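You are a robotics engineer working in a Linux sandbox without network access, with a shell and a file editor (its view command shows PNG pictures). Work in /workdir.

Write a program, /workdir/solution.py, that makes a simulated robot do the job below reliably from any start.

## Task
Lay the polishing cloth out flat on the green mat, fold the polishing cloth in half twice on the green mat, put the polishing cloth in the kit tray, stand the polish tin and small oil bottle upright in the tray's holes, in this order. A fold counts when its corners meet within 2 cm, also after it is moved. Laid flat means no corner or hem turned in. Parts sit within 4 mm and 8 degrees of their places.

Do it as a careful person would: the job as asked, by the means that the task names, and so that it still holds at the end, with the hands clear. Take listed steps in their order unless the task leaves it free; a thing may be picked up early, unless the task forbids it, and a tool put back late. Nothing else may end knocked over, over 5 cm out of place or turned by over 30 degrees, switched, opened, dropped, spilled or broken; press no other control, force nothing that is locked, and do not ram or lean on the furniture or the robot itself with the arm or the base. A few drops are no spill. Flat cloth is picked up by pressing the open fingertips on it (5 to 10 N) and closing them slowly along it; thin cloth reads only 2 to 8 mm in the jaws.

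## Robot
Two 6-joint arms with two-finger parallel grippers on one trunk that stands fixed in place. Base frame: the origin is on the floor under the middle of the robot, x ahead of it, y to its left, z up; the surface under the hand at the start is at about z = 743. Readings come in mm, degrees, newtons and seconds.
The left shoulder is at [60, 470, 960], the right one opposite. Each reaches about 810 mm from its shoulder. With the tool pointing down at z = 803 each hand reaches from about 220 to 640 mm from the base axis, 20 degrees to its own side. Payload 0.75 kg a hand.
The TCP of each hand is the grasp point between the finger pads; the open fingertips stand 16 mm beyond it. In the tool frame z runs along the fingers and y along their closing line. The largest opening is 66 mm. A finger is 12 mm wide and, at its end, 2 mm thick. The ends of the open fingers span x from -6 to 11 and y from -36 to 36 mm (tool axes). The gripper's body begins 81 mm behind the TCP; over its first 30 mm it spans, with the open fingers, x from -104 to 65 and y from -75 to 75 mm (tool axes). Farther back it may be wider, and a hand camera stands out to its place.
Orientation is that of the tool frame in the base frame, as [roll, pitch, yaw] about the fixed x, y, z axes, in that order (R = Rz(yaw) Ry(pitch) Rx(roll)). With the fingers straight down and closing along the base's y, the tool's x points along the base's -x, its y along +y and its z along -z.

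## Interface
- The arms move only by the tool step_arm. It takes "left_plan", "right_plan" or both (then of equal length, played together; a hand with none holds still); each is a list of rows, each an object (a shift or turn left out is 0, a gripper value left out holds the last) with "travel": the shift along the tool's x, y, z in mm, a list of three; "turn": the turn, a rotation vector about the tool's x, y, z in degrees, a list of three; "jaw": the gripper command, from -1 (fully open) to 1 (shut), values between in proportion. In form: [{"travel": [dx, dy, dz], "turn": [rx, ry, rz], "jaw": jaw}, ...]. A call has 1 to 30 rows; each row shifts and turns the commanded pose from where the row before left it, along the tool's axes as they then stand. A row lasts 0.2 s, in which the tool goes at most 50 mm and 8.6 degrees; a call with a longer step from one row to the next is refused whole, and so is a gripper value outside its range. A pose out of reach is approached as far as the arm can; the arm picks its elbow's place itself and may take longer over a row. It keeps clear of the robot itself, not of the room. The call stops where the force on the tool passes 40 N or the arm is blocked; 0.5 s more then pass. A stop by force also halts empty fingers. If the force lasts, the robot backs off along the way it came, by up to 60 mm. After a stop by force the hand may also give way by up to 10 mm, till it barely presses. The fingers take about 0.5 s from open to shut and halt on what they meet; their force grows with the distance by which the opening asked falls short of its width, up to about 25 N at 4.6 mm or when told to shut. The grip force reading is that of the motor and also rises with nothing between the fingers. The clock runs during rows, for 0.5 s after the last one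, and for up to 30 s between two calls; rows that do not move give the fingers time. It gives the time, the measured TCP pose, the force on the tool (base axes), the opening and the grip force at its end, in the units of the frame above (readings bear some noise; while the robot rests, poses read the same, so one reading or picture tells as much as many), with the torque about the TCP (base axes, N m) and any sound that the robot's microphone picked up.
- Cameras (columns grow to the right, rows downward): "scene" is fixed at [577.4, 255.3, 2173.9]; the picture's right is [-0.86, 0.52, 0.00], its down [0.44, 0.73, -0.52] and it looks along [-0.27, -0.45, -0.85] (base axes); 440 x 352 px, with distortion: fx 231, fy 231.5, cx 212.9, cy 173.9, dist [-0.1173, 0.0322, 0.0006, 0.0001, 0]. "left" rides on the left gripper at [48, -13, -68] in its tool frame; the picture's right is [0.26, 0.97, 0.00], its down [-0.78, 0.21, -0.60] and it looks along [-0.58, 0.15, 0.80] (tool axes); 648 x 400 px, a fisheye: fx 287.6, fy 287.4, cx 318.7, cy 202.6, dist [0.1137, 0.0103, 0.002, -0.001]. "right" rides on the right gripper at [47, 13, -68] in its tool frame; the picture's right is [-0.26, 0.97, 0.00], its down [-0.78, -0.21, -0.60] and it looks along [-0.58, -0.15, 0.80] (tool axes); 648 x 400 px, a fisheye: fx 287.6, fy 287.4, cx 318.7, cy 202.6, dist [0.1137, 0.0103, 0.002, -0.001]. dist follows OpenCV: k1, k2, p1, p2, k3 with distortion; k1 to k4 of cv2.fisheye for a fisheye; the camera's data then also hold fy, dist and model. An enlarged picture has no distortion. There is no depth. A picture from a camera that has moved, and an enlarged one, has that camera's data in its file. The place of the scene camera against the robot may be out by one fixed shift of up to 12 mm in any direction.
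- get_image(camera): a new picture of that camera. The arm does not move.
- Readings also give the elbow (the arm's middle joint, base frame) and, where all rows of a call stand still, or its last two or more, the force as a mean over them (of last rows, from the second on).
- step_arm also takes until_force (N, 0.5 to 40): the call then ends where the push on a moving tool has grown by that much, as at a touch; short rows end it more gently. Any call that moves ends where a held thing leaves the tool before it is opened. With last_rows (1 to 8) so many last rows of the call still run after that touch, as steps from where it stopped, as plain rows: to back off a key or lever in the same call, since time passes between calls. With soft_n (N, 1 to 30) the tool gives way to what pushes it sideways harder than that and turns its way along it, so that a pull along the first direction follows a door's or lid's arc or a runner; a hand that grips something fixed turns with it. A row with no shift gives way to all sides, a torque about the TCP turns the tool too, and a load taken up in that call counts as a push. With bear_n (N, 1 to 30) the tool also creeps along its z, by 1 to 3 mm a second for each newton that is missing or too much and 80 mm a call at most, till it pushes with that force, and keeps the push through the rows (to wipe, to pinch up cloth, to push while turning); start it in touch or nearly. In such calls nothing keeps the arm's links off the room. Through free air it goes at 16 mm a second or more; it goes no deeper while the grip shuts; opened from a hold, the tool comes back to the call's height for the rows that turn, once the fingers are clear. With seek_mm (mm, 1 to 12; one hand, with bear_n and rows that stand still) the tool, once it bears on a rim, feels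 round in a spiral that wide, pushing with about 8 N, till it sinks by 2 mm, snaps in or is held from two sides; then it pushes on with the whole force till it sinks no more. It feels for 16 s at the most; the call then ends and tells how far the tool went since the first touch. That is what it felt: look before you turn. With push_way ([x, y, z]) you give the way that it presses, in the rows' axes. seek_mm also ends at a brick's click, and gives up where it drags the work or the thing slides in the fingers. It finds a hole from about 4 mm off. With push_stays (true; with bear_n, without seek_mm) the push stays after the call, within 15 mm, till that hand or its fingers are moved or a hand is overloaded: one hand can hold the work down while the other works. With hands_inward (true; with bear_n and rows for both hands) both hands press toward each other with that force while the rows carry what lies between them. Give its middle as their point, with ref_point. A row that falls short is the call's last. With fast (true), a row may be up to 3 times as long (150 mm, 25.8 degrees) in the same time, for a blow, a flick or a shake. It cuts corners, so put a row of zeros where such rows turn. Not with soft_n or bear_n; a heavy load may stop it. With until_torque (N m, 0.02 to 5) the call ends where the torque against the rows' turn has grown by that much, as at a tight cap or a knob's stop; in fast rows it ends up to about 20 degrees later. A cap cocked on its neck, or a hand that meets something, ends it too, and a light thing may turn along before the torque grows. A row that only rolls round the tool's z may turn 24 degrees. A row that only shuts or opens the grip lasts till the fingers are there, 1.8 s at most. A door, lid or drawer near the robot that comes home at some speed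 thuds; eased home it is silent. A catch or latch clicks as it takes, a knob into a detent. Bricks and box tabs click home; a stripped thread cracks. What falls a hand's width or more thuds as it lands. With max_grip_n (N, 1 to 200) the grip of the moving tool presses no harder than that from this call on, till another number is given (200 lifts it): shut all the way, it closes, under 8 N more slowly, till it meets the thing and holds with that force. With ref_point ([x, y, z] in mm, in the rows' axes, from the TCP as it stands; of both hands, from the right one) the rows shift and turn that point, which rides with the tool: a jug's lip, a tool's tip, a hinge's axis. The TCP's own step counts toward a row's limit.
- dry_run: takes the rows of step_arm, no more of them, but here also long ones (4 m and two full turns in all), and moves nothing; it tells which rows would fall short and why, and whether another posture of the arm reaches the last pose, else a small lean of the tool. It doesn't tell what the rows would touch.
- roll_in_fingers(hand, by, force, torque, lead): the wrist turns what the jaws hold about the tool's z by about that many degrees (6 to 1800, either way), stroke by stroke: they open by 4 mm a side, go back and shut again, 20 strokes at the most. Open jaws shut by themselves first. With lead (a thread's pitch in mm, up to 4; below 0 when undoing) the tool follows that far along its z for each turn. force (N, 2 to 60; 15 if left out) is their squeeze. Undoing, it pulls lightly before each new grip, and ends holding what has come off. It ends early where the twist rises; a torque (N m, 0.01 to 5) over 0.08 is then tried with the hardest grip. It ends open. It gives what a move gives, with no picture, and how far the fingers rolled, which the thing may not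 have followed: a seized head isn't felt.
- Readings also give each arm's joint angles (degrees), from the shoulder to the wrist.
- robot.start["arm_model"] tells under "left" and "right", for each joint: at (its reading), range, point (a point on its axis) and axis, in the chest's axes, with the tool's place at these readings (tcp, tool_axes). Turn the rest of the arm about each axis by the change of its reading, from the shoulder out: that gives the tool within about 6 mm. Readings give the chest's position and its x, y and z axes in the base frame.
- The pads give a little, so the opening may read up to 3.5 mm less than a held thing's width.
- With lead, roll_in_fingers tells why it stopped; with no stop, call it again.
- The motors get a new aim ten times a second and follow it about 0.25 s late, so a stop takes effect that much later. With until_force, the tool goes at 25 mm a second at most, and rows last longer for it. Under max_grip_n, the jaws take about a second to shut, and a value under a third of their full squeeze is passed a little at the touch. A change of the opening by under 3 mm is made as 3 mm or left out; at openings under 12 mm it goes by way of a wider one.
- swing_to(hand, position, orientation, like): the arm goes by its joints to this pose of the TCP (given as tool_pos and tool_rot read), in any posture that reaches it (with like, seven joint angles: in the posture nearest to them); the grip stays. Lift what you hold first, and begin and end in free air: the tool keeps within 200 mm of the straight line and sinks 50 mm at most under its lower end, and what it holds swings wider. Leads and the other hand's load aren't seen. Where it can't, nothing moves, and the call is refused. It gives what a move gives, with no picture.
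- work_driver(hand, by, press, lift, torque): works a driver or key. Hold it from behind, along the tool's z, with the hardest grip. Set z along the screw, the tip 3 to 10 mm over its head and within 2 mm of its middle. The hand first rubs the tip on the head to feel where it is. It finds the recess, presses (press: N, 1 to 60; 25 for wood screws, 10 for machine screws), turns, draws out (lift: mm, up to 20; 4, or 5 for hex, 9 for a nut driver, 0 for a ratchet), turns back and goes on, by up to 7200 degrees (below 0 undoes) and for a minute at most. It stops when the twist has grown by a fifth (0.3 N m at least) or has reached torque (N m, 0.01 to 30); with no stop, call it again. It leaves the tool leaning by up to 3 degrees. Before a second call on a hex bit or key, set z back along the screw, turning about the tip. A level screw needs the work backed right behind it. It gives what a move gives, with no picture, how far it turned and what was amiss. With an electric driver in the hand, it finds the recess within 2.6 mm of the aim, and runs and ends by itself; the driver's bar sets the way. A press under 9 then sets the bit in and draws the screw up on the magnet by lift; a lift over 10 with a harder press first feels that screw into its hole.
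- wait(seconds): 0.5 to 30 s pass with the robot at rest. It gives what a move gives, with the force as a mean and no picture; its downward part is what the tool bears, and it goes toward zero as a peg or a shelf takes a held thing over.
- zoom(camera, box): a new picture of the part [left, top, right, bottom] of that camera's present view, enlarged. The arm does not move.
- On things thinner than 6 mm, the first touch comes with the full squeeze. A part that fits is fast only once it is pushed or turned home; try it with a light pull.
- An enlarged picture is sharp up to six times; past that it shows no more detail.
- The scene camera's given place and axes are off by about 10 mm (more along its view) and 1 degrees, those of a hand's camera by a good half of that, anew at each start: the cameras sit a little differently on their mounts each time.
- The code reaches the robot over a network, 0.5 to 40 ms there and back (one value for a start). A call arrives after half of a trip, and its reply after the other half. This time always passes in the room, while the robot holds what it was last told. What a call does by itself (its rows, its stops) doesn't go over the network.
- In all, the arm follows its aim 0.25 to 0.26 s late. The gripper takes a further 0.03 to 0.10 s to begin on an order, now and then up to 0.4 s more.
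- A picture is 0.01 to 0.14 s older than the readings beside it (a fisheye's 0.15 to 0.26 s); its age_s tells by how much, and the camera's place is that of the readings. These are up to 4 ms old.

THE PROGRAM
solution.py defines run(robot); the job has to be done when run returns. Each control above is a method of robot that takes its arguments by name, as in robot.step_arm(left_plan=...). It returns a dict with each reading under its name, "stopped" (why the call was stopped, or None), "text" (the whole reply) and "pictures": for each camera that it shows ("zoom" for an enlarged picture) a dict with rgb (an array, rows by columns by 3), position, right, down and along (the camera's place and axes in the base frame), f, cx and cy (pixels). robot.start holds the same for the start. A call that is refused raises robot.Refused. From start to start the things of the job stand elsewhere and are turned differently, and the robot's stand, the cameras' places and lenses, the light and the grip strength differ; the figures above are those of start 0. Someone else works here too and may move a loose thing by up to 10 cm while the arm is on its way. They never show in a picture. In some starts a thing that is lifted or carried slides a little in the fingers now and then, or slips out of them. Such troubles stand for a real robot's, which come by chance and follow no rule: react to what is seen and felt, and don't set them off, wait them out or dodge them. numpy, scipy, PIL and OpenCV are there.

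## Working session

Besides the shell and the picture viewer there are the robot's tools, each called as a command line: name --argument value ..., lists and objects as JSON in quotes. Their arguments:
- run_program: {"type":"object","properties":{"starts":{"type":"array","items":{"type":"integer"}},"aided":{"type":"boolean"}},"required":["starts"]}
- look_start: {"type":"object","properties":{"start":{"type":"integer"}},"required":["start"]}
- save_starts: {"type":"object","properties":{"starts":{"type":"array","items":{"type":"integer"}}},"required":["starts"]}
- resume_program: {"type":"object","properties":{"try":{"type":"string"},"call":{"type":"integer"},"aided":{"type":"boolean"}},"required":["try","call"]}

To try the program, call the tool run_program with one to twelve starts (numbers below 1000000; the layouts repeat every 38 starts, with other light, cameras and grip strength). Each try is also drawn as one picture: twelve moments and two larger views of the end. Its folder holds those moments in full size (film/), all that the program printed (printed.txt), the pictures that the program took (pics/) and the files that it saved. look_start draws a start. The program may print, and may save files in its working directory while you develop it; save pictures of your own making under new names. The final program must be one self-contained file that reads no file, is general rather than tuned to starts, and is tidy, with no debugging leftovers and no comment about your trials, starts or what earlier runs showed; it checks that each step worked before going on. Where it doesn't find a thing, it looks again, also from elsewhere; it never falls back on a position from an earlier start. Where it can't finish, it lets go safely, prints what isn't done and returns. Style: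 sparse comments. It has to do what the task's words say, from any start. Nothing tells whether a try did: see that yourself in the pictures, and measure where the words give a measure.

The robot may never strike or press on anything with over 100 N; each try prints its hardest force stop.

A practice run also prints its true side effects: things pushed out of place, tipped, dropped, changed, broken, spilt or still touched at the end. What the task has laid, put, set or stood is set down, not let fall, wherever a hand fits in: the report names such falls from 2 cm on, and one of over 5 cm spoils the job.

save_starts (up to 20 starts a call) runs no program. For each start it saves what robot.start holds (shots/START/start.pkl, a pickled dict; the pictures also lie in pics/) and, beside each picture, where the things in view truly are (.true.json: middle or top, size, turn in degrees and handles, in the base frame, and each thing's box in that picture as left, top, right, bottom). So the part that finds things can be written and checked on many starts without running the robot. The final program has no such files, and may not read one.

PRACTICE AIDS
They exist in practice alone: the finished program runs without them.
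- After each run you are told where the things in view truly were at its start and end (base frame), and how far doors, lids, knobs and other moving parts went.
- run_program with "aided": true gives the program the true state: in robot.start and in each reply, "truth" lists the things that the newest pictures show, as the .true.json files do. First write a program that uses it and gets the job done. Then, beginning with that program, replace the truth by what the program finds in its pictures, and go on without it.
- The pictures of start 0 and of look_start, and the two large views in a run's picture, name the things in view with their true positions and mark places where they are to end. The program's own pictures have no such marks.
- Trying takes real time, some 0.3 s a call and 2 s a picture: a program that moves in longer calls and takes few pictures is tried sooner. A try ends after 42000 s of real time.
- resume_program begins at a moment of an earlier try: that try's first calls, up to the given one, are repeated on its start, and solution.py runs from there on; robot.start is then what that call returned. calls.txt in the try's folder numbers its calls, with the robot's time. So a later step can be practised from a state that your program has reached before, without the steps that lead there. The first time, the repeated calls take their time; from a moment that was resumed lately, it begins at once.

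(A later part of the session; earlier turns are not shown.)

```bash
cd /workdir && cat src/c_view.py src/d_rig.py
```

```text
# ---------------------------------------------------------------- pictures

MAT_CHROMA = np.array([0.52, 0.29])


def camera_frame(picture):
    u, _, v = np.linalg.svd(np.array([picture[k] for k in ("right", "down", "along")], float).T)
    return frame(picture["position"], u @ v)


def disc(radius):
    size = 2 * int(round(radius)) + 1
    return cv2.getStructuringElement(cv2.MORPH_ELLIPSE, (size, size))


def shrink(mask, radius):
    return cv2.erode(mask.astype(np.uint8), disc(radius)) > 0


def grow(mask, radius):
    return cv2.dilate(mask.astype(np.uint8), disc(radius)) > 0


def blur(image, sigma):
    return cv2.GaussianBlur(image.astype(np.float32), (0, 0), sigma)


class Lens:
    def __init__(self, picture):
        self.size = np.array(picture["rgb"].shape[1::-1])
        self.focal = np.array([picture["f"], picture.get("fy", picture["f"])])
        self.centre = np.array([picture["cx"], picture["cy"]]) - 0.5
        self.angles = np.linspace(0, 1.45, 3000)
        k = picture.get("dist", np.zeros(5))
        if picture.get("model") == "fisheye":
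            self.radii = self.angles * np.polyval([*k[3::-1], 1], self.angles ** 2)
        else:
            r = np.tan(self.angles)
            self.radii = np.maximum.accumulate(r * np.polyval([k[4], k[1], k[0], 1], r * r))

    def pixels(self, points):
        angle = np.arctan2(norm(points[..., :2]), points[..., 2])
        radius = np.interp(angle, self.angles, self.radii)
        return unit(points[..., :2]) * radius[..., None] * self.focal + self.centre

    def rays(self, pixels):
        flat = (np.asarray(pixels, float) - self.centre) / self.focal
        angle = np.interp(norm(flat), self.radii, self.angles)[..., None]
        return np.concatenate([unit(flat) * np.sin(angle), np.cos(angle)], -1)


class View:
    """A picture with its camera's pose and its colours as logs of green over red and blue."""

    def __init__(self, picture, pose, cast=None):
        self.rgb = np.asarray(picture["rgb"])
        self.lens = Lens(picture)
        self.pose = pose
        logs = np.log(blur(self.rgb, 0.9) + 3)
        self.light = logs[..., 1]
        chroma = self.light[..., None] - logs[..., ::2]
        sample = chroma[::3, ::3][self.light[::3, ::3] > 3.6] - MAT_CHROMA
        if cast is None:
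            green = sample[(np.abs(sample.sum(1)) < 0.24) & (np.abs(sample[:, 0] - sample[:, 1]) < 0.8)]
            cast = np.median(green, 0) if len(green) > 300 else np.zeros(2)
        self.cast = cast
        for radius in (0.12, 0.08):
            near = sample[norm(sample - self.cast) < radius]
            if len(near) > 1000:
                self.cast = np.median(near, 0)
        chroma = chroma - self.cast.astype(np.float32)
        self.over_red, self.over_blue = chroma[..., 0], chroma[..., 1]
        self.mat = (norm(chroma - MAT_CHROMA) < 0.17) & (self.light > 3.3)

    def project(self, points):
        return self.lens.pixels(apply(np.linalg.inv(self.pose), points))

    def sample(self, layer, points):
        index = np.moveaxis(self.project(points)[..., ::-1], -1, 0)
        return ndimage.map_coordinates(layer, index, order=1, mode="nearest")

    def ground(self, pixels, z=0.0):
        """Where the pixels' rays meet the level z."""
        d = self.lens.rays(pixels) @ self.pose[:3, :3].T
        return self.pose[:3, 3] + d * ((z - self.pose[2, 3]) / np.minimum(d[..., 2], -1e-3))[..., None]


def grid_points(view):
    """Points on the mat's printed lines: pixels, normals and weights."""
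    grey = blur(np.log(view.rgb.sum(2, dtype=np.float32) + 10), 1.5)
    gy, gx = np.gradient(grey)
    gxy, gxx = np.gradient(gx)
    gyy = np.gradient(gy, axis=0)
    spread = np.hypot(gxx - gyy, 2 * gxy)
    curve = (spread - gxx - gyy) / 2
    strength = np.minimum(curve, spread)
    normal = heading(np.degrees(np.arctan2(-2 * gxy, gyy - gxx)) / 2)
    offset = (gx * normal[..., 0] + gy * normal[..., 1]) / np.maximum(curve, 1e-6)
    keep = shrink(grow(view.mat, 1), 5) & (np.abs(offset) < 0.6) & (strength > 0)
    keep[:3] = keep[-3:] = keep[:, :3] = keep[:, -3:] = False
    if keep.sum() < 300:
        return None
    keep &= strength > np.percentile(strength[keep], 55)
    pixels = np.argwhere(keep)[:, ::-1] + normal[keep] * offset[keep][:, None]
    return pixels, normal[keep], np.minimum(strength[keep] / np.percentile(strength[keep], 70), 1) ** 2


def fit_grid(view, shift_sigma, turn_sigma):
    """Camera pose and covariance that put the printed lines on the grid, up to whole cells."""
    found = grid_points(view)
    if found is None:
        return None
    pixels, normals, weights = found
    points = view.ground(pixels)
    along = np.abs(unit(view.ground(pixels + perp(normals)) - points))
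    across = np.eye(3)[(along[:, 0] > along[:, 1]).astype(int)]
    scale = np.abs(((view.ground(pixels + normals) - points) * across).sum(1))
    keep = ((along * across).sum(1) < 0.35) & (scale < 3)
    if keep.sum() < 250:
        return None
    pixels, weights, across, scale, points = (a[keep] for a in (pixels, weights, across, scale, points))
    rays = view.lens.rays(pixels)

    def off_line(p):
        d = ((p[:, :2] - GRID_ORIGIN) * across[:, :2]).sum(1)
        return (d + GRID_PITCH / 2) % GRID_PITCH - GRID_PITCH / 2

    seeds = points[::max(1, len(points) // 150), :2]
    distances = norm(seeds[:, None] - points[None, :, :2])
    window = np.exp(-0.5 * (distances / 28) ** 2) * weights
    phases = window @ (np.exp(2j * np.pi * off_line(points) / GRID_PITCH)[:, None] * across[:, :2])
    best = np.argmax(np.abs(phases).min(1) / np.sqrt(window.sum(1) + 10))
    pose = shifted(view.pose, at(-np.angle(phases[best]) / (2 * np.pi) * GRID_PITCH, 0))
    prior = np.diag([shift_sigma ** -2.0] * 3 + [turn_sigma ** -2.0] * 3)
    total = np.zeros(6)
    for radius, cut in zip((35, 35, 50, 50, 70, 70, 100, 100, 140, 190, 250, 350, 700, 700, 700),
                           (5, 4, 4, 3, 3, 3, 3, 2, 2, 2, 2, 2, 1, 0.5, 0.5)):
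        d = rays @ pose[:3, :3].T
        reach = d * (-pose[2, 3] / np.minimum(d[:, 2:], -1e-3))
        miss = off_line(pose[:3, 3] + reach)
        slope = across - UP * ((reach * across).sum(1) / reach[:, 2])[:, None]
        J = np.c_[slope, np.radians(np.cross(reach, slope))]
        w = np.clip(1 - (miss / (cut + 1.2 * scale)) ** 2, 0, 1) ** 2
        w *= 0.3 * weights * (distances[best] < radius) / (scale ** 2 + 0.1)
        information = J.T @ (J * w[:, None]) + prior
        step = -np.linalg.solve(information, J.T @ (w * miss) + prior @ total)
        total += step
        pose = frame(pose[:3, 3] + step[:3], rot_vec(step[3:]) @ pose[:3, :3])
    agree = (weights * np.cos(2 * np.pi * miss / GRID_PITCH)) @ across[:, :2]
    if (agree / (weights @ across[:, :2] + 10)).min() < 0.5:
        return None
    return pose, np.linalg.inv(information)


def fit_cells(view, pose, span):
    """Whole-cell shifts of the camera that fit the mat's edges about equally well."""
    v, u = np.mgrid[2:view.rgb.shape[0]:3, 2:view.rgb.shape[1]:3]
    d = view.lens.rays(np.stack([u, v], -1)) @ pose[:3, :3].T
    points = pose[:2, 3] - d[..., :2] * pose[2, 3] / np.minimum(d[..., 2:], -1e-3)
    near = np.abs(points).max(-1) < 400 + span
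    bench = (view.over_blue < -0.02) & (view.over_red > 0.08) & (view.light > 4)
    on, off = (points[shrink(mask, 2)[v, u] & near] for mask in (view.mat, bench))
    shifts = GRID_PITCH * np.arange(-(span // GRID_PITCH), span // GRID_PITCH + 1)

    def inside(p, slack):
        x, y = (np.abs(p[:, a] + shifts[:, None]) < MAT_HALF[a] + slack for a in (0, 1))
        return x.astype(np.float32) @ y.astype(np.float32).T

    wrong = len(on) - inside(on, 3) + inside(off, -3)
    if wrong.min() > 0.03 * len(on):
        return np.zeros((0, 2))
    return shifts[np.argwhere(wrong < wrong.min() + 8)]
# ---------------------------------------------------------------- moving and looking

class Rig:
    """Both arms and their cameras."""

    # the upper front edge of the robot's plate, and the upper front left corner of its trunk
    PLATE_EDGE = np.array([186.0, 0.0, 838.0])
    TRUNK_CORNER = np.array([108.0, 100.0, 1500.0])
    LEANS = np.moveaxis(np.mgrid[-90:91:6.0, -90:91:6.0], 0, -1)

    def __init__(self, robot):
        self.robot = robot
        self.arms = {hand: Arm(hand, robot.start) for hand in HANDS}
        self.lenses = {hand: Lens(robot.start["pictures"][hand]) for hand in HANDS}
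        self.calibration = Calibration(self.arms)
        self.casts = {}
        self.things = {}
        self.at_rest = True

    @property
    def front(self):
        """The spot before the robot where both hands work best."""
        return (self.arms["left"].root + self.arms["right"].root) / 2 + [370, 0]

    def nearer(self, point):
        return min(HANDS, key=lambda hand: norm(self.arms[hand].root - point[:2]))

    @contextlib.contextmanager
    def touching(self, name):
        """Lets the hands come close to this thing for a while."""
        thing = self.things.pop(name)
        try:
            yield
        finally:
            self.things[name] = thing

    def send(self, joints, gaps=None, **options):
        """Plays rows of joint commands; tells why the robot stopped short of their end, if it did."""
        paths = {hand: np.vstack([self.arms[hand].command, rows]) for hand, rows in joints.items()}
        parts = np.ceil(leg_lengths({hand: self.arms[hand].tool(path) for hand, path in paths.items()}, 48, 8.2))
        marks = np.concatenate([[0], *(row + np.arange(1, count + 1) / count for row, count in enumerate(parts))])
        plans = {}
        for hand, path in paths.items():
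            tools = self.arms[hand].tool(np.transpose([np.interp(marks, np.arange(len(path)), q) for q in path.T]))
            plans[hand] = [{"travel": step[:3, 3].round(6).tolist(), "turn": vec_rot(step[:3, :3]).round(6).tolist()}
                           for step in np.linalg.inv(tools[:-1]) @ tools[1:]]
            if gaps and hand in gaps:
                openings = np.atleast_1d(gaps[hand])
                for row, gap in zip(plans[hand], np.interp(marks[1:] - 1, np.arange(len(openings)), openings)):
                    row["jaw"] = float(1 - 2 * gap / FULL_GAP)
            self.arms[hand].command = path[-1]
        for first in range(0, len(marks) - 1, 30):
            reply = self.read(self.robot.step_arm(
                **{hand + "_plan": plan[first:first + 30] for hand, plan in plans.items()}, **options))
            if reply["stopped"] or "out of reach" in reply["text"]:
                self.anchor(joints)
                return reply["stopped"] or "out of reach"
        return ""

    def read(self, reply, at_rest=False):
        self.at_rest = at_rest
        for arm in self.arms.values():
            arm.read(reply)
        return reply

    def pause(self, seconds):
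        self.read(self.robot.wait(seconds=seconds), at_rest=True)

    def anchor(self, hands):
        """Holds the hands where they are, by a command that does not build on the ones before."""
        for hand in hands:
            arm = self.arms[hand]
            arm.goal, arm.lead = arm.joints.copy(), np.zeros(6)
            arm.command = arm.aim(arm.goal, 0)
            tool = arm.tool(arm.command)
            angles = Rotation.from_matrix(tool[:3, :3]).as_euler("xyz", degrees=True)
            try:
                self.read(self.robot.swing_to(hand=hand, position=tool[:3, 3].tolist(),
                                              orientation=angles.tolist(), like=arm.posture))
            except self.robot.Refused:
                arm.command = arm.joints.copy()

    def follow(self, joints, gaps=None, press=0.0):
        """Follows joint paths; gaps and press may change from row to row."""
        return self.send({hand: [self.arms[hand].aim(*row) for row in zip(path, np.broadcast_to(press, len(path)))]
                          for hand, path in joints.items()}, gaps)

    def jaws(self, hands, gaps, press=0.0):
        """Takes the jaws through these gaps, with the hands standing still."""
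        return self.follow({hand: [self.arms[hand].goal] * len(gaps) for hand in hands}, dict.fromkeys(hands, gaps), press)

    def room(self, hand, joints):
        """Clearance of an arm from the bench, the robot's own plate and the things about."""
        arm = self.arms[hand]
        balls = arm.balls(joints)
        plate = apply(arm.base, self.PLATE_EDGE)
        gaps = [balls[..., 2:, 2] - arm.RADII[2:], norm(np.maximum((balls - plate)[..., ::2], 0)) - arm.RADII]
        trunk = (arm.base[:2, 3], self.TRUNK_CORNER[:2], self.TRUNK_CORNER[2] + arm.base[2, 3])
        for centre, half, top in (trunk, *self.things.values()):
            outside = np.concatenate([np.abs(balls[..., :2] - centre) - half, balls[..., 2:] - top], -1)
            gaps.append(norm(np.maximum(outside, 0)) - arm.RADII)
        return np.concatenate(gaps, -1).min(-1)

    def apart(self, joints):
        """Clearance between the arms; one that is not named stands still."""
        left, right = (arm.balls(joints.get(hand, arm.goal)) for hand, arm in self.arms.items())
        gaps = norm(left[..., :, None, :] - right[..., None, :, :]) - Arm.RADII - Arm.RADII[:, None]
        return gaps.min((-1, -2))

    def feasible(self, poses, slack=0.0):
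        """Which of the hands' poses are within reach and clear of everything."""
        joints = {hand: self.arms[hand].solve(T) for hand, T in poses.items()}
        ok = self.apart(joints) > 10 - 5 * slack
        for hand, T in poses.items():
            ok = ok & (self.arms[hand].margin(T) > -slack) & (self.room(hand, joints[hand]) > 6 - 3 * slack)
        return ok

    def clear_above(self, hand, poses):
        """Which poses the hand can go straight down to, with the other one at rest."""
        away = {OTHER[hand]: self.arms[OTHER[hand]].home}
        return np.all([self.feasible({hand: shifted(poses, z * UP), **away}) for z in (-2, 65)], 0)

    def move(self, ways, speed=150.0, gaps=None, rest=0, ease=False, close=False):
        """Moves the hands together along straight lines through their lists of poses.

        A close move is a short one that is meant to come near things."""
        ways = {hand: [self.arms[hand].target, *np.reshape(way, (-1, 4, 4))] for hand, way in ways.items()}
        times = np.r_[0, np.cumsum(leg_lengths(ways, 0.2 * speed, 6))]
        count = int(np.ceil(times[-1])) + 3 * ease
        pace = np.minimum(np.minimum(np.arange(count), np.arange(count)[::-1]) + 1, 4 if ease else 1)
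        ticks = np.r_[np.cumsum(pace) / pace.sum(), np.ones(rest)] * times[-1]
        poses = {hand: along(way, np.interp(ticks, times, np.arange(len(times)))) for hand, way in ways.items()}
        if not close and not self.feasible({hand: T[min(2, count - 1):] for hand, T in poses.items()}, slack=3).all():
            raise Failure("a move was out of reach or in the way of something")
        return self.follow({hand: self.arms[hand].solve(T) for hand, T in poses.items()}, gaps)

    def settle(self, hand, pose, tolerance):
        """Comes down to a pose aslant, so that the joints' friction repeats, till the hand is there."""
        arm = self.arms[hand]
        for _ in range(4):
            self.move({hand: [shifted(pose, at(6 * heading(arm.outward(pose[:3, 3]) + 90), 14)), pose]}, 45, close=True)
            self.trim([hand])
            if norm((arm.pose - pose)[:2, 3]) < tolerance:
                return

    def seek(self, hand):
        """Lets the robot feel for a hole with what the hand holds."""
        self.send({hand: [self.arms[hand].command] * 3}, bear_n=6, seek_mm=5)
        self.anchor([hand])

    def strains(self, hand, ideal, partner=None):
        """Costs of a grid of leans from an ideal pose, and the grid's two axes.

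        With the other hand's fingertips at partner, leaning about the line to it is cheap."""
        arm, point = self.arms[hand], ideal[:3, 3]
        line = heading(arm.outward(point)) if partner is None else (partner - point)[:2]
        axes = unit([at(line, 0), at(perp(line), 0)])
        poses = frame(point, rot_vec(self.LEANS.reshape(-1, 2) @ axes) @ ideal[:3, :3])
        joints = arm.solve(poses)
        if partner is None:
            spare = self.apart({hand: joints}) - 20
        else:
            spare = norm(line) / 2 - 7 - ((arm.balls(joints) - point) @ axes[0] + arm.RADII)[:, :len(arm.BALLS)].max(1)
        short = np.maximum([4 - arm.margin(poses, roll=False), 6 - self.room(hand, joints) / 2, -spare / 2], 0).sum(0)
        costs = norm(self.LEANS / [70, 70 if partner is None else 40]) ** 2
        return costs + 0.3 * short.reshape(costs.shape) ** 2, axes

    def leaning(self, hand, ideals, partners):
        """Poses near the ideal ones that lean smoothly, and no more than reach and room need."""
        costs, axes = zip(*(self.strains(hand, T, partner) for T, partner in zip(ideals, partners)))
        size = len(self.LEANS)
        totals = [(norm(self.LEANS) / 16) ** 2 + costs[0]]
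        steps = -(norm(self.LEANS[size // 2 - 2:size // 2 + 3, size // 2 - 2:size // 2 + 3]) / 16) ** 2
        for cost in costs[1:]:
            totals.append(ndimage.grey_erosion(totals[-1], structure=steps, mode="nearest") + cost)
        leans = []
        for total in totals[::-1]:
            step = (norm(self.LEANS - leans[-1]) / 16) ** 2 if leans else 0
            leans.append(self.LEANS.reshape(-1, 2)[np.argmin(total + step)])
        leans = ndimage.gaussian_filter1d(leans[::-1], 0.7, axis=0, mode="nearest")
        poses = frame(ideals[:, :3, 3], rot_vec(np.einsum("ni,nij->nj", leans, axes)) @ ideals[:, :3, :3])
        return self.arms[hand].within_limits(poses)

    def steer(self, ways):
        """Close-set poses along lists of ideal poses, leant to stay within reach."""
        ways = {hand: [self.arms[hand].target, *np.reshape(way, (-1, 4, 4))] for hand, way in ways.items()}
        counts = np.ceil(leg_lengths(ways, 22, 8))
        marks = np.concatenate([leg + np.arange(1, count + 1) / count for leg, count in enumerate(counts)])
        ideals = {hand: along(way, marks) for hand, way in ways.items()}
        return {hand: self.leaning(hand, T, ideals[OTHER[hand]][:, :3, 3] if len(ways) == 2 else [None] * len(T))
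                for hand, T in ideals.items()}

    def route(self, stages):
        """Joint paths through these stages, or None if they come too near something."""
        here = {hand: arm.goal for hand, arm in self.arms.items()}
        legs = []
        for stage in stages:
            count = 1
            for hand, end in stage.items():
                tools = self.arms[hand].chain(np.linspace(here[hand], end, 21))
                steps = np.linalg.inv(tools[:-1]) @ tools[1:]
                count = max(count, norm(steps[:, :3, 3]).max() / 1.9, norm(vec_rot(steps[:, :3, :3])).max() / 0.31)
            ticks = np.cumsum(np.r_[0, np.ones(int(count + 0.4)), 0.5, 0.15])[:, None]
            legs.append({hand: q + (stage.get(hand, q) - q) * ticks / ticks[-1] for hand, q in here.items()})
            here.update(stage)
        moving = {hand for stage in stages for hand in stage}
        joints = {hand: np.vstack([legs[0][hand][:1], *(leg[hand][1:] for leg in legs)]) for hand in moving}
        checks = [(self.apart(joints), 25)]
        for hand, path in joints.items():
            checks += [(self.room(hand, path), 25), (self.arms[hand].place(path)[:, 2, 3], 100)]
        if any(gaps.min() < min(wanted, gaps[0] - 5, gaps[-1] - 5) for gaps, wanted in checks):
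            return None
        return {hand: path[1:] for hand, path in joints.items()}

    def swing(self, poses, gaps=None, spare=1):
        """Moves the hands through free air by their joints, by a detour if need be."""
        ends = {hand: self.arms[hand].solve(pose) for hand, pose in poses.items()}
        homes = {hand: self.arms[hand].solve(self.arms[hand].home) for hand in poses}
        singly = [{hand: end} for hand, end in ends.items()]
        plans = [[ends], singly, singly[::-1]]
        for share in (0.15, 0.3, 0.6, 1.0):
            plans.append([{hand: share * homes[hand] + (1 - share) * (self.arms[hand].goal + end) / 2
                           for hand, end in ends.items()}, ends])
        for order in itertools.permutations(poses):
            backs = [{hand: np.r_[self.arms[hand].goal[0], homes[hand][1:5], self.arms[hand].goal[5]]} for hand in order]
            fronts = {hand: np.r_[end[0], homes[hand][1:5], end[5]] for hand, end in ends.items()}
            plans.append([*backs, fronts, *singly])
        for detours in np.random.default_rng(0).normal([0, -15, 10, 0, 0, 0], [12, 10, 20, 10, 10, 30], (80, 2, 6)):
            plans.append([{hand: np.clip(end + detour, self.arms[hand].low, self.arms[hand].high)
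                           for (hand, end), detour in zip(ends.items(), detours)}, ends])
        for stages in plans:
            joints = self.route(stages)
            if joints:
                if not self.follow(joints, gaps):
                    return self.trim(joints, 0.5)
                if spare:
                    return self.swing(poses, gaps, spare - 1)
                raise Failure("an arm was stopped on its way")
        raise Failure("no clear way for the arms")

    def withdraw(self, hands=HANDS):
        """Raises the hands and takes them to their places of rest."""
        low = {hand: self.arms[hand] for hand in hands if self.arms[hand].target[2, 3] < 60}
        if low:
            self.move(self.steer({hand: shifted(arm.target, UP * (70 - arm.target[2, 3])) for hand, arm in low.items()}), close=True)
        away = {hand: self.arms[hand].home for hand in hands if not np.allclose(self.arms[hand].target, self.arms[hand].home, atol=1)}
        if away:
            self.swing(away)

    def trim(self, hands, share=1.0):
        """After a move in free air, makes up for what the hands fell short by."""
        for hand in hands:
            arm = self.arms[hand]
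            arm.bias = np.clip(arm.bias + share * (arm.goal - arm.joints), -1.5, 1.5)

    def look(self, hand, learn=True):
        """A picture from a hand; where the mat is in it, the calibration learns from it."""
        arm = self.arms[hand]
        if not self.at_rest:
            self.pause(0.5)
        picture = self.robot.get_image(camera=hand)["pictures"][hand]
        view = View(picture, arm.pose @ arm.eye, self.casts.get(hand))
        known = len(self.calibration.shots[hand])
        found = learn and fit_grid(view, *((15, 5) if known < 4 else (4, 1)))
        if not found:
            return view
        pose, covariance = found
        self.casts[hand] = view.cast
        shifts = fit_cells(view, pose, 300 if known < 1 else 60)
        strays = norm(shifts + pose[:2, 3] - view.pose[:2, 3])
        if len(shifts) == 1 and known < 4 or len(shifts) and known >= 3 and strays.min() < 7:
            view.pose = shifted(pose, at(shifts[np.argmin(strays)], 0))
            self.calibration.add(hand, view.pose, covariance)
            self.calibration.fit()
        return view

    def zoom(self, hand, view, points):
        """An enlarged picture of the part of a view, just taken, that holds these points."""
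        pixels = view.project(points)
        low, high = np.maximum(pixels.min(0), 0), np.minimum(pixels.max(0), view.lens.size)
        if (high - low).min() < 10:
            return view
        picture = self.robot.zoom(camera=hand, box=[int(x) for x in (*low, *high)])["pictures"]["zoom"]
        return View(picture, view.pose, view.cast)

    def viewpoint(self, hand, point, distance, yaw, slant, row=85):
        """Hand pose that shows the point in this picture row, looking along yaw at this slant."""
        arm, lens = self.arms[hand], self.lenses[hand]
        ray = arm.eye[:3, :3] @ lens.rays([lens.centre[0], row])
        right = unit(arm.eye[:3, 0] - ray * (ray @ arm.eye[:3, 0]))
        sight = hand_pose(point, yaw, slant)[..., :3, :3]
        R = sight @ np.array([np.cross(right, ray), right, ray])
        return frame(point - distance * sight[..., 2] - R @ arm.eye[:3, 3], R)

    def hidden(self, hand, poses, points, joints):
        """For each pose, the share of the points that its camera misses, with the other arm at joints."""
        arm, other, lens = self.arms[hand], self.arms[OTHER[hand]], self.lenses[hand]
        points = np.vstack([points, 0.4 * (points + np.roll(points, 1, 0)) + 0.2 * points.mean(0)])
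        eyes = (poses @ arm.eye)[:, None, :3, 3]
        sights = unit(points - eyes)
        rays = sights @ poses[:, :3, :3]
        outside = (np.abs(lens.pixels(rays @ arm.eye[:3, :3]) - lens.size / 2) > lens.size / 2 - 6).any(-1)
        jaws = arm.eye[:3, 3] + rays * ((np.sign(rays[..., 1:2]) * 32 - arm.eye[1, 3]) / rays[..., 1:2])
        fingers = (jaws[..., 2] < 3) & (np.abs(jaws[..., 0]) < 12 - 0.25 * jaws[..., 2])
        plate = apply(arm.base, self.PLATE_EDGE) - eyes
        ledge = sights[..., 0] * plate[..., 2] / sights[..., 2] < plate[..., 0]
        limbs = (norm(np.cross(other.balls(joints) - eyes[:, :, None], sights[:, :, None])) < other.RADII).any(-1)
        return (outside | fingers | ledge | limbs).mean(1)

    def lookout(self, hand, points, turn=0.0, partner=None):
        """A near and steep pose from which the hand sees the points, with the other hand at partner."""
        arm, other = self.arms[hand], self.arms[OTHER[hand]]
        centre = (points.min(0) + points.max(0)) / 2
        turns, slants, distances = (a.ravel() for a in np.mgrid[-45:46:15, 16:65:6, 220:561:40])
        poses = np.vstack([self.viewpoint(hand, centre, distances[:, None], arm.outward(centre) + turn + turns, slants, row)
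                           for row in (90, 115, 140)])
        cost = np.tile(slants + 0.3 * np.abs(turns) + distances / 10, 3)
        partner = other.target if partner is None else partner
        joints = {hand: arm.solve(poses), other.hand: other.solve(partner)}
        ok = (arm.margin(poses) > 1) & (self.room(hand, joints[hand]) > 25) & (self.apart(joints) > 35)
        if not ok.any():
            return None
        return poses[ok][np.argmin(cost[ok] + 250 * self.hidden(hand, poses[ok], points, joints[other.hand]))]

    def inspect(self, hand, points, turn=0.0):
        """Takes a hand to where it sees the points; returns an enlarged view of them, or None."""
        pose = self.lookout(hand, points, turn)
        if pose is None:
            return None
        self.swing({hand: pose}, {hand: FULL_GAP})
        return self.zoom(hand, self.look(hand), np.vstack([ring_of(p, 20, z) for p in points for z in (0, 60)]))

    def calibrate(self):
        """Looks at the mat from a spread of postures."""
        # x and y of the point looked at, distance, turn from the arm's direction, slant
        stations = [(0, 60, 450, 0, 22), (-40, 120, 380, 50, 15), (40, 130, 380, -45, 20),
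                    (-120, 170, 260, 85, 15), (60, 180, 260, 0, 35), (-130, 170, 240, -70, 15),
                    (-140, 170, 230, 0, -12), (-60, 100, 420, 20, 10), (0, 150, 330, -20, 30),
                    (-100, 150, 300, 40, 25), (-80, 140, 300, -50, 5)]
        for x, y, distance, turn, slant in stations:
            poses = {}
            for hand, arm in self.arms.items():
                point = np.array([x, SIDE[hand] * y, 0.0])
                options = self.viewpoint(hand, point, distance, arm.outward(point) + SIDE[hand] * turn,
                                         slant + np.arange(0, 30, 5))
                options = options[(arm.margin(options) > 0) & (self.room(hand, arm.solve(options)) > 15)]
                if len(options) and len(self.calibration.shots[hand]) < 7:
                    poses[hand] = options[0]
            if len(poses) == 2 and not self.feasible(poses):
                hand = min(HANDS, key=lambda h: -len(self.calibration.shots[h]))
                poses[hand] = self.arms[hand].home
            if poses and self.feasible(poses):
                self.swing(poses, dict.fromkeys(poses, FULL_GAP))
                for hand in poses:
                    self.look(hand)
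        if min(len(shots) for shots in self.calibration.shots.values()) < 4:
            raise Failure("the green mat was not found")
```

```bash
cd /workdir && cat src/e_clothsight.py
```

```text
# ---------------------------------------------------------------- seeing the cloth

class ClothMap:
    """A view laid onto the mat's plane at 1 mm a pixel, with the cloth and its hem marked."""

    HALF = 360
    LEVEL = 2.0

    def __init__(self, view, centre=(0, 0)):
        self.view = view
        self.origin = np.round(centre[:2]) - self.HALF
        places = np.moveaxis(np.mgrid[:2 * self.HALF, :2 * self.HALF], 0, -1) + self.origin
        pixels = view.project(np.dstack([places, np.full(places.shape[:2], self.LEVEL)])).astype(np.float32)
        layers = np.dstack([view.over_red, view.over_blue, view.light]).astype(np.float32)
        self.over_red, self.over_blue, self.light = cv2.split(cv2.remap(layers, pixels, None, cv2.INTER_LINEAR))
        warm = (self.over_blue - self.over_red > 0.72) & (self.over_red < 0.1) & (self.light > 2.9)
        yellow = warm & (self.over_blue > 0.85) & (self.over_red > -0.35)
        wood = grow(shrink((self.over_blue + 0.8 * self.over_red < 0.43) & (self.over_red < -0.05), 3), 3)
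        labels, count = ndimage.label(warm & ~wood & grow(yellow, 9))
        votes = np.bincount(labels[yellow], minlength=count + 1)
        self.cloth = (votes > max(150, 0.02 * votes.max()))[labels]
        self.bare = ~self.cloth & (self.light > 2.9) & ((self.over_red > 0.3) | (self.light > 4.3))
        self.area = self.cloth.sum()
        redness = -self.over_red / np.maximum(self.over_blue - self.over_red, 0.5)
        self.redness = redness - (np.median(redness[self.cloth]) if self.area else 0)
        self.hem = np.clip((self.redness - 0.05) / 0.12, 0, 1) * grow(self.cloth, 1)

    def sample(self, layer, points):
        index = np.moveaxis(np.asarray(points) - self.origin, -1, 0)
        return ndimage.map_coordinates(np.asarray(layer, np.float32), index, order=1)

    def points(self):
        return np.argwhere(self.cloth) + self.origin

    def outline(self):
        """The outline at 1 mm steps, anticlockwise, with its inward normals."""
        contours, _ = cv2.findContours(self.cloth.astype(np.uint8), cv2.RETR_EXTERNAL, cv2.CHAIN_APPROX_NONE)
        ring = max(contours, key=cv2.contourArea)[:, 0, ::-1].astype(np.float32)
        ring = ring if cv2.contourArea(ring, True) > 0 else ring[::-1]
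        ring = ndimage.gaussian_filter1d(ring, 1.2, axis=0, mode="wrap")
        run = np.r_[0, np.cumsum(norm(np.diff(ring, axis=0)))]
        ring = np.stack([np.interp(np.arange(run[-1]), run, c) for c in ring.T], 1) + self.origin
        return ring, perp(unit(np.roll(ring, -4, 0) - np.roll(ring, 4, 0)))

    def edges(self):
        """The points of the outline that have bare ground beside them, with their inward normals."""
        if self.area < 500:
            return np.zeros((2, 0, 2))
        ring, normals = self.outline()
        free = self.sample(self.bare, ring - 5 * normals) > 0.5
        return ring[free], normals[free]

    def border(self, point, inward, reach):
        """How far inward of a point the edge runs that faces this way near it; or None."""
        ring, normals = self.edges()
        depths = (ring - point) @ inward
        near = (np.abs((ring - point) @ perp(inward)) < 14) & (np.abs(depths) < reach) & (normals @ inward > 0.75)
        return np.median(depths[near]) if near.sum() > 8 else None

    def corner(self, guess, ways, reach):
        """The corner near a guess whose hems run along these two ways; or None."""
        for span in (reach + 20, 24):
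            offsets = [self.border(guess + span * other, way, reach) for way, other in (ways, ways[::-1])]
            if None in offsets:
                return None
            guess = guess + np.dot(offsets, ways)
        return guess


def fit_end(sheets, middle, onward, width):
    """The middle and the outward way of the cloth's lying end, found from rough ones."""
    ring, normals = (np.vstack(parts) for parts in zip(*(sheet.edges() for sheet in sheets)))
    run = np.arange(8, 60, 4)
    edges = [(cKDTree(ring[normals @ inward > 0.8]), np.stack(np.broadcast_arrays(*points), 1)) for side in (-1, 1)
             for inward, points in ((-onward, (0, side * (width / 2 - 1.4 * run))), (-side * perp(onward), (-run, side * width / 2)))]

    def score(ends, step):
        axes = np.stack([heading(ends[:, 2]), heading(ends[:, 2] + 90)], 1)
        misses = np.hstack([tree.query(ends[:, None, :2] + points @ axes)[0] for tree, points in edges])
        return np.exp(-(misses / (step + 4)) ** 2).mean(1)

    end, quality = climb(score, np.r_[middle, bearing(onward)], [1, 1, 60 / width], [16, 8, 4, 2, 1, 0.5])
    if quality < 0.25:
        raise Failure("the cloth's other end was not seen")
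    return end[:2], heading(end[2])


class Spots:
    """Places along a map's outline, graded by how likely a pinch there takes one hem alone."""

    PITCH = 4

    def __init__(self, sheet, other):
        self.sheet = sheet
        self.openness = min(sheet.area, other.area) / CLOTH ** 2
        ring, inward = sheet.outline()
        depths = np.arange(1, 5)[:, None, None]

        def nearby(values, size=13):
            return ndimage.uniform_filter1d(values.astype(float), size, mode="wrap")

        def angle(near, far):
            ahead, behind = (np.roll(ring, far * s, 0) - np.roll(ring, near * s, 0) for s in (-1, 1))
            return (bearing(behind) - bearing(ahead)) % 360

        hem = sheet.sample(sheet.hem, ring + depths * inward).max(0)
        bare = sheet.sample(sheet.bare, ring - (2 * depths + 4) * inward).mean(0)
        creases = np.clip(np.hypot(*np.gradient(blur(sheet.light, 1.0))) / 0.06 - 0.5, 0, 1)
        flaws = sheet.sample(np.where(sheet.cloth, np.maximum(sheet.hem, creases), 1),
                             ring + np.arange(8, 24, 2)[:, None, None] * inward).mean(0)
        raised = cKDTree(other.outline()[0]).query(ring)[0]
        grade = nearby(hem) * nearby(bare) * np.exp(-3 * nearby(flaws) - ((angle(0, 12) - 178) / 50) ** 2)
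        grade *= (0.25 + 0.75 * np.exp(-(nearby(raised) / 5) ** 2)) * (1 - nearby(other.sample(other.bare, ring + 5 * inward)))
        corner = nearby(hem, 41) * np.exp(-((angle(4, 18) - 88) / 30) ** 2)
        notch = np.clip((angle(2, 14) - 200) / 70, 0, 0.85)
        self.points, self.inward, self.hem, self.grade, self.corner, self.notch = (
            a[::self.PITCH] for a in (ring, inward, nearby(hem, 5), grade, corner, notch))

    def hold(self, index, sense):
        """A spot and the way inward; or the corner just behind it, and also the way along the hem."""
        point, inward = self.points[index], self.inward[index]
        ways = np.array([inward, -sense * perp(inward)])
        behind = self.corner.take(index - sense * np.arange(13), mode="wrap")
        beside = self.grade.take(index - sense * (np.argmax(behind) - 7), mode="wrap")
        cornered = behind.max() > 0.4 and beside > 0.5 * self.grade[index]
        corner = self.sheet.corner(point - np.argmax(behind) * self.PITCH * ways[1], ways, 10) if cornered else None
        return (point, ways[:1]) if corner is None else (corner, ways)

    def runs(self):
        """Pairs of spots that may share a hem: their indices, their distance along it, and their worth."""
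        count = len(self.points)
        first = np.arange(count)[:, None]
        steps = np.arange(min(count // 2, 380 // self.PITCH))
        last = (first + steps) % count
        hem = np.cumsum(self.hem[last], 1) / (steps + 1)
        breaks = np.roll(np.maximum.accumulate(np.maximum(self.corner, self.notch)[last] * (steps > 2), 1), 2, 1)
        length = np.broadcast_to(steps * self.PITCH, last.shape)
        worth = np.interp(length, [90, 200, 245, 270, 310, 380], [0, 0.6, 0.8, 1, 1, 0.6])
        worth *= np.abs(hem) ** 1.5 * (1 - breaks) * np.sqrt(np.abs(self.grade[first] * self.grade[last]))
        worth *= np.minimum(norm(self.points[last] - self.points[first]) / (length + 1), 1) ** (14 * max(self.openness - 0.27, 0))
        return np.broadcast_to(first, last.shape).ravel(), last.ravel(), length.ravel(), worth.ravel()


class Patch:
    """The cloth as a four-sided patch, from maps that share their origin."""

    def __init__(self, sheets):
        whole = copy.copy(sheets[0])
        whole.cloth = np.any([sheet.cloth for sheet in sheets], 0)
        whole.cloth &= ~np.any([shrink(sheet.bare, 1) for sheet in sheets], 0)
        whole.hem = np.max([sheet.hem for sheet in sheets], 0)
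        ring, inward = whole.outline()
        box = cv2.boxPoints(cv2.minAreaRect(ring.astype(np.float32)))
        self.corners = box[np.argsort(bearing(box - box.mean(0)))].astype(float)
        for _ in range(2):
            nearest = np.argmin(self.depths(ring), 1)
            if np.bincount(nearest, minlength=4).min() > 20:
                lines = np.array([cv2.fitLine(ring[nearest == side].astype(np.float32), cv2.DIST_L1, 0, 0.01, 0.01)[:, 0]
                                  for side in range(4)], float)
                lines = np.c_[perp(lines[:, :2]), -(perp(lines[:, :2]) * lines[:, 2:]).sum(1)]
                meets = np.cross(np.roll(lines, 1, 0), lines)
                if np.abs(meets[:, 2]).min() > 0.7:
                    self.corners = meets[:, :2] / meets[:, 2:]
        self.sheets = sheets
        self.ring = ring
        self.centre = self.corners.mean(0)
        self.middles = (np.roll(self.corners, -1, 0) + self.corners) / 2
        self.middles += np.diag(self.depths(ring[cKDTree(ring).query(self.middles)[1]]))[:, None] * self.inward
        self.sides = norm(np.roll(self.corners, -1, 0) - self.corners)
        self.area = whole.cloth.sum()
        self.blunt = cKDTree(ring).query(self.corners)[0]
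        self.ragged = np.abs(self.depths(ring).min(1)).max()
        hem = whole.sample(whole.hem, ring + np.arange(0, 6)[:, None, None] * inward).max(0) > 0.4
        self.hemmed = np.bincount(nearest, hem, 4) / (np.bincount(nearest, minlength=4) + 1e-9)
        strays = np.sort(self.depths(np.argwhere(whole.cloth & (whole.hem > 0.7)) + whole.origin).min(1))
        self.stray = strays[-15] if len(strays) > 15 else 0.0

    @property
    def inward(self):
        return perp(unit(np.roll(self.corners, -1, 0) - self.corners))

    def depths(self, points):
        """How far inside each of the sides the points lie."""
        return ((points[:, None] - self.corners) * self.inward).sum(-1)

    @property
    def unevenness(self):
        """Below 1 if the cloth lies open with no corner or hem turned in."""
        return max((CLOTH - self.sides.min()) / 14, self.blunt.max() / 11, self.ragged / 14,
                   (1 - self.hemmed.min()) / 0.12, self.stray / 13)
```

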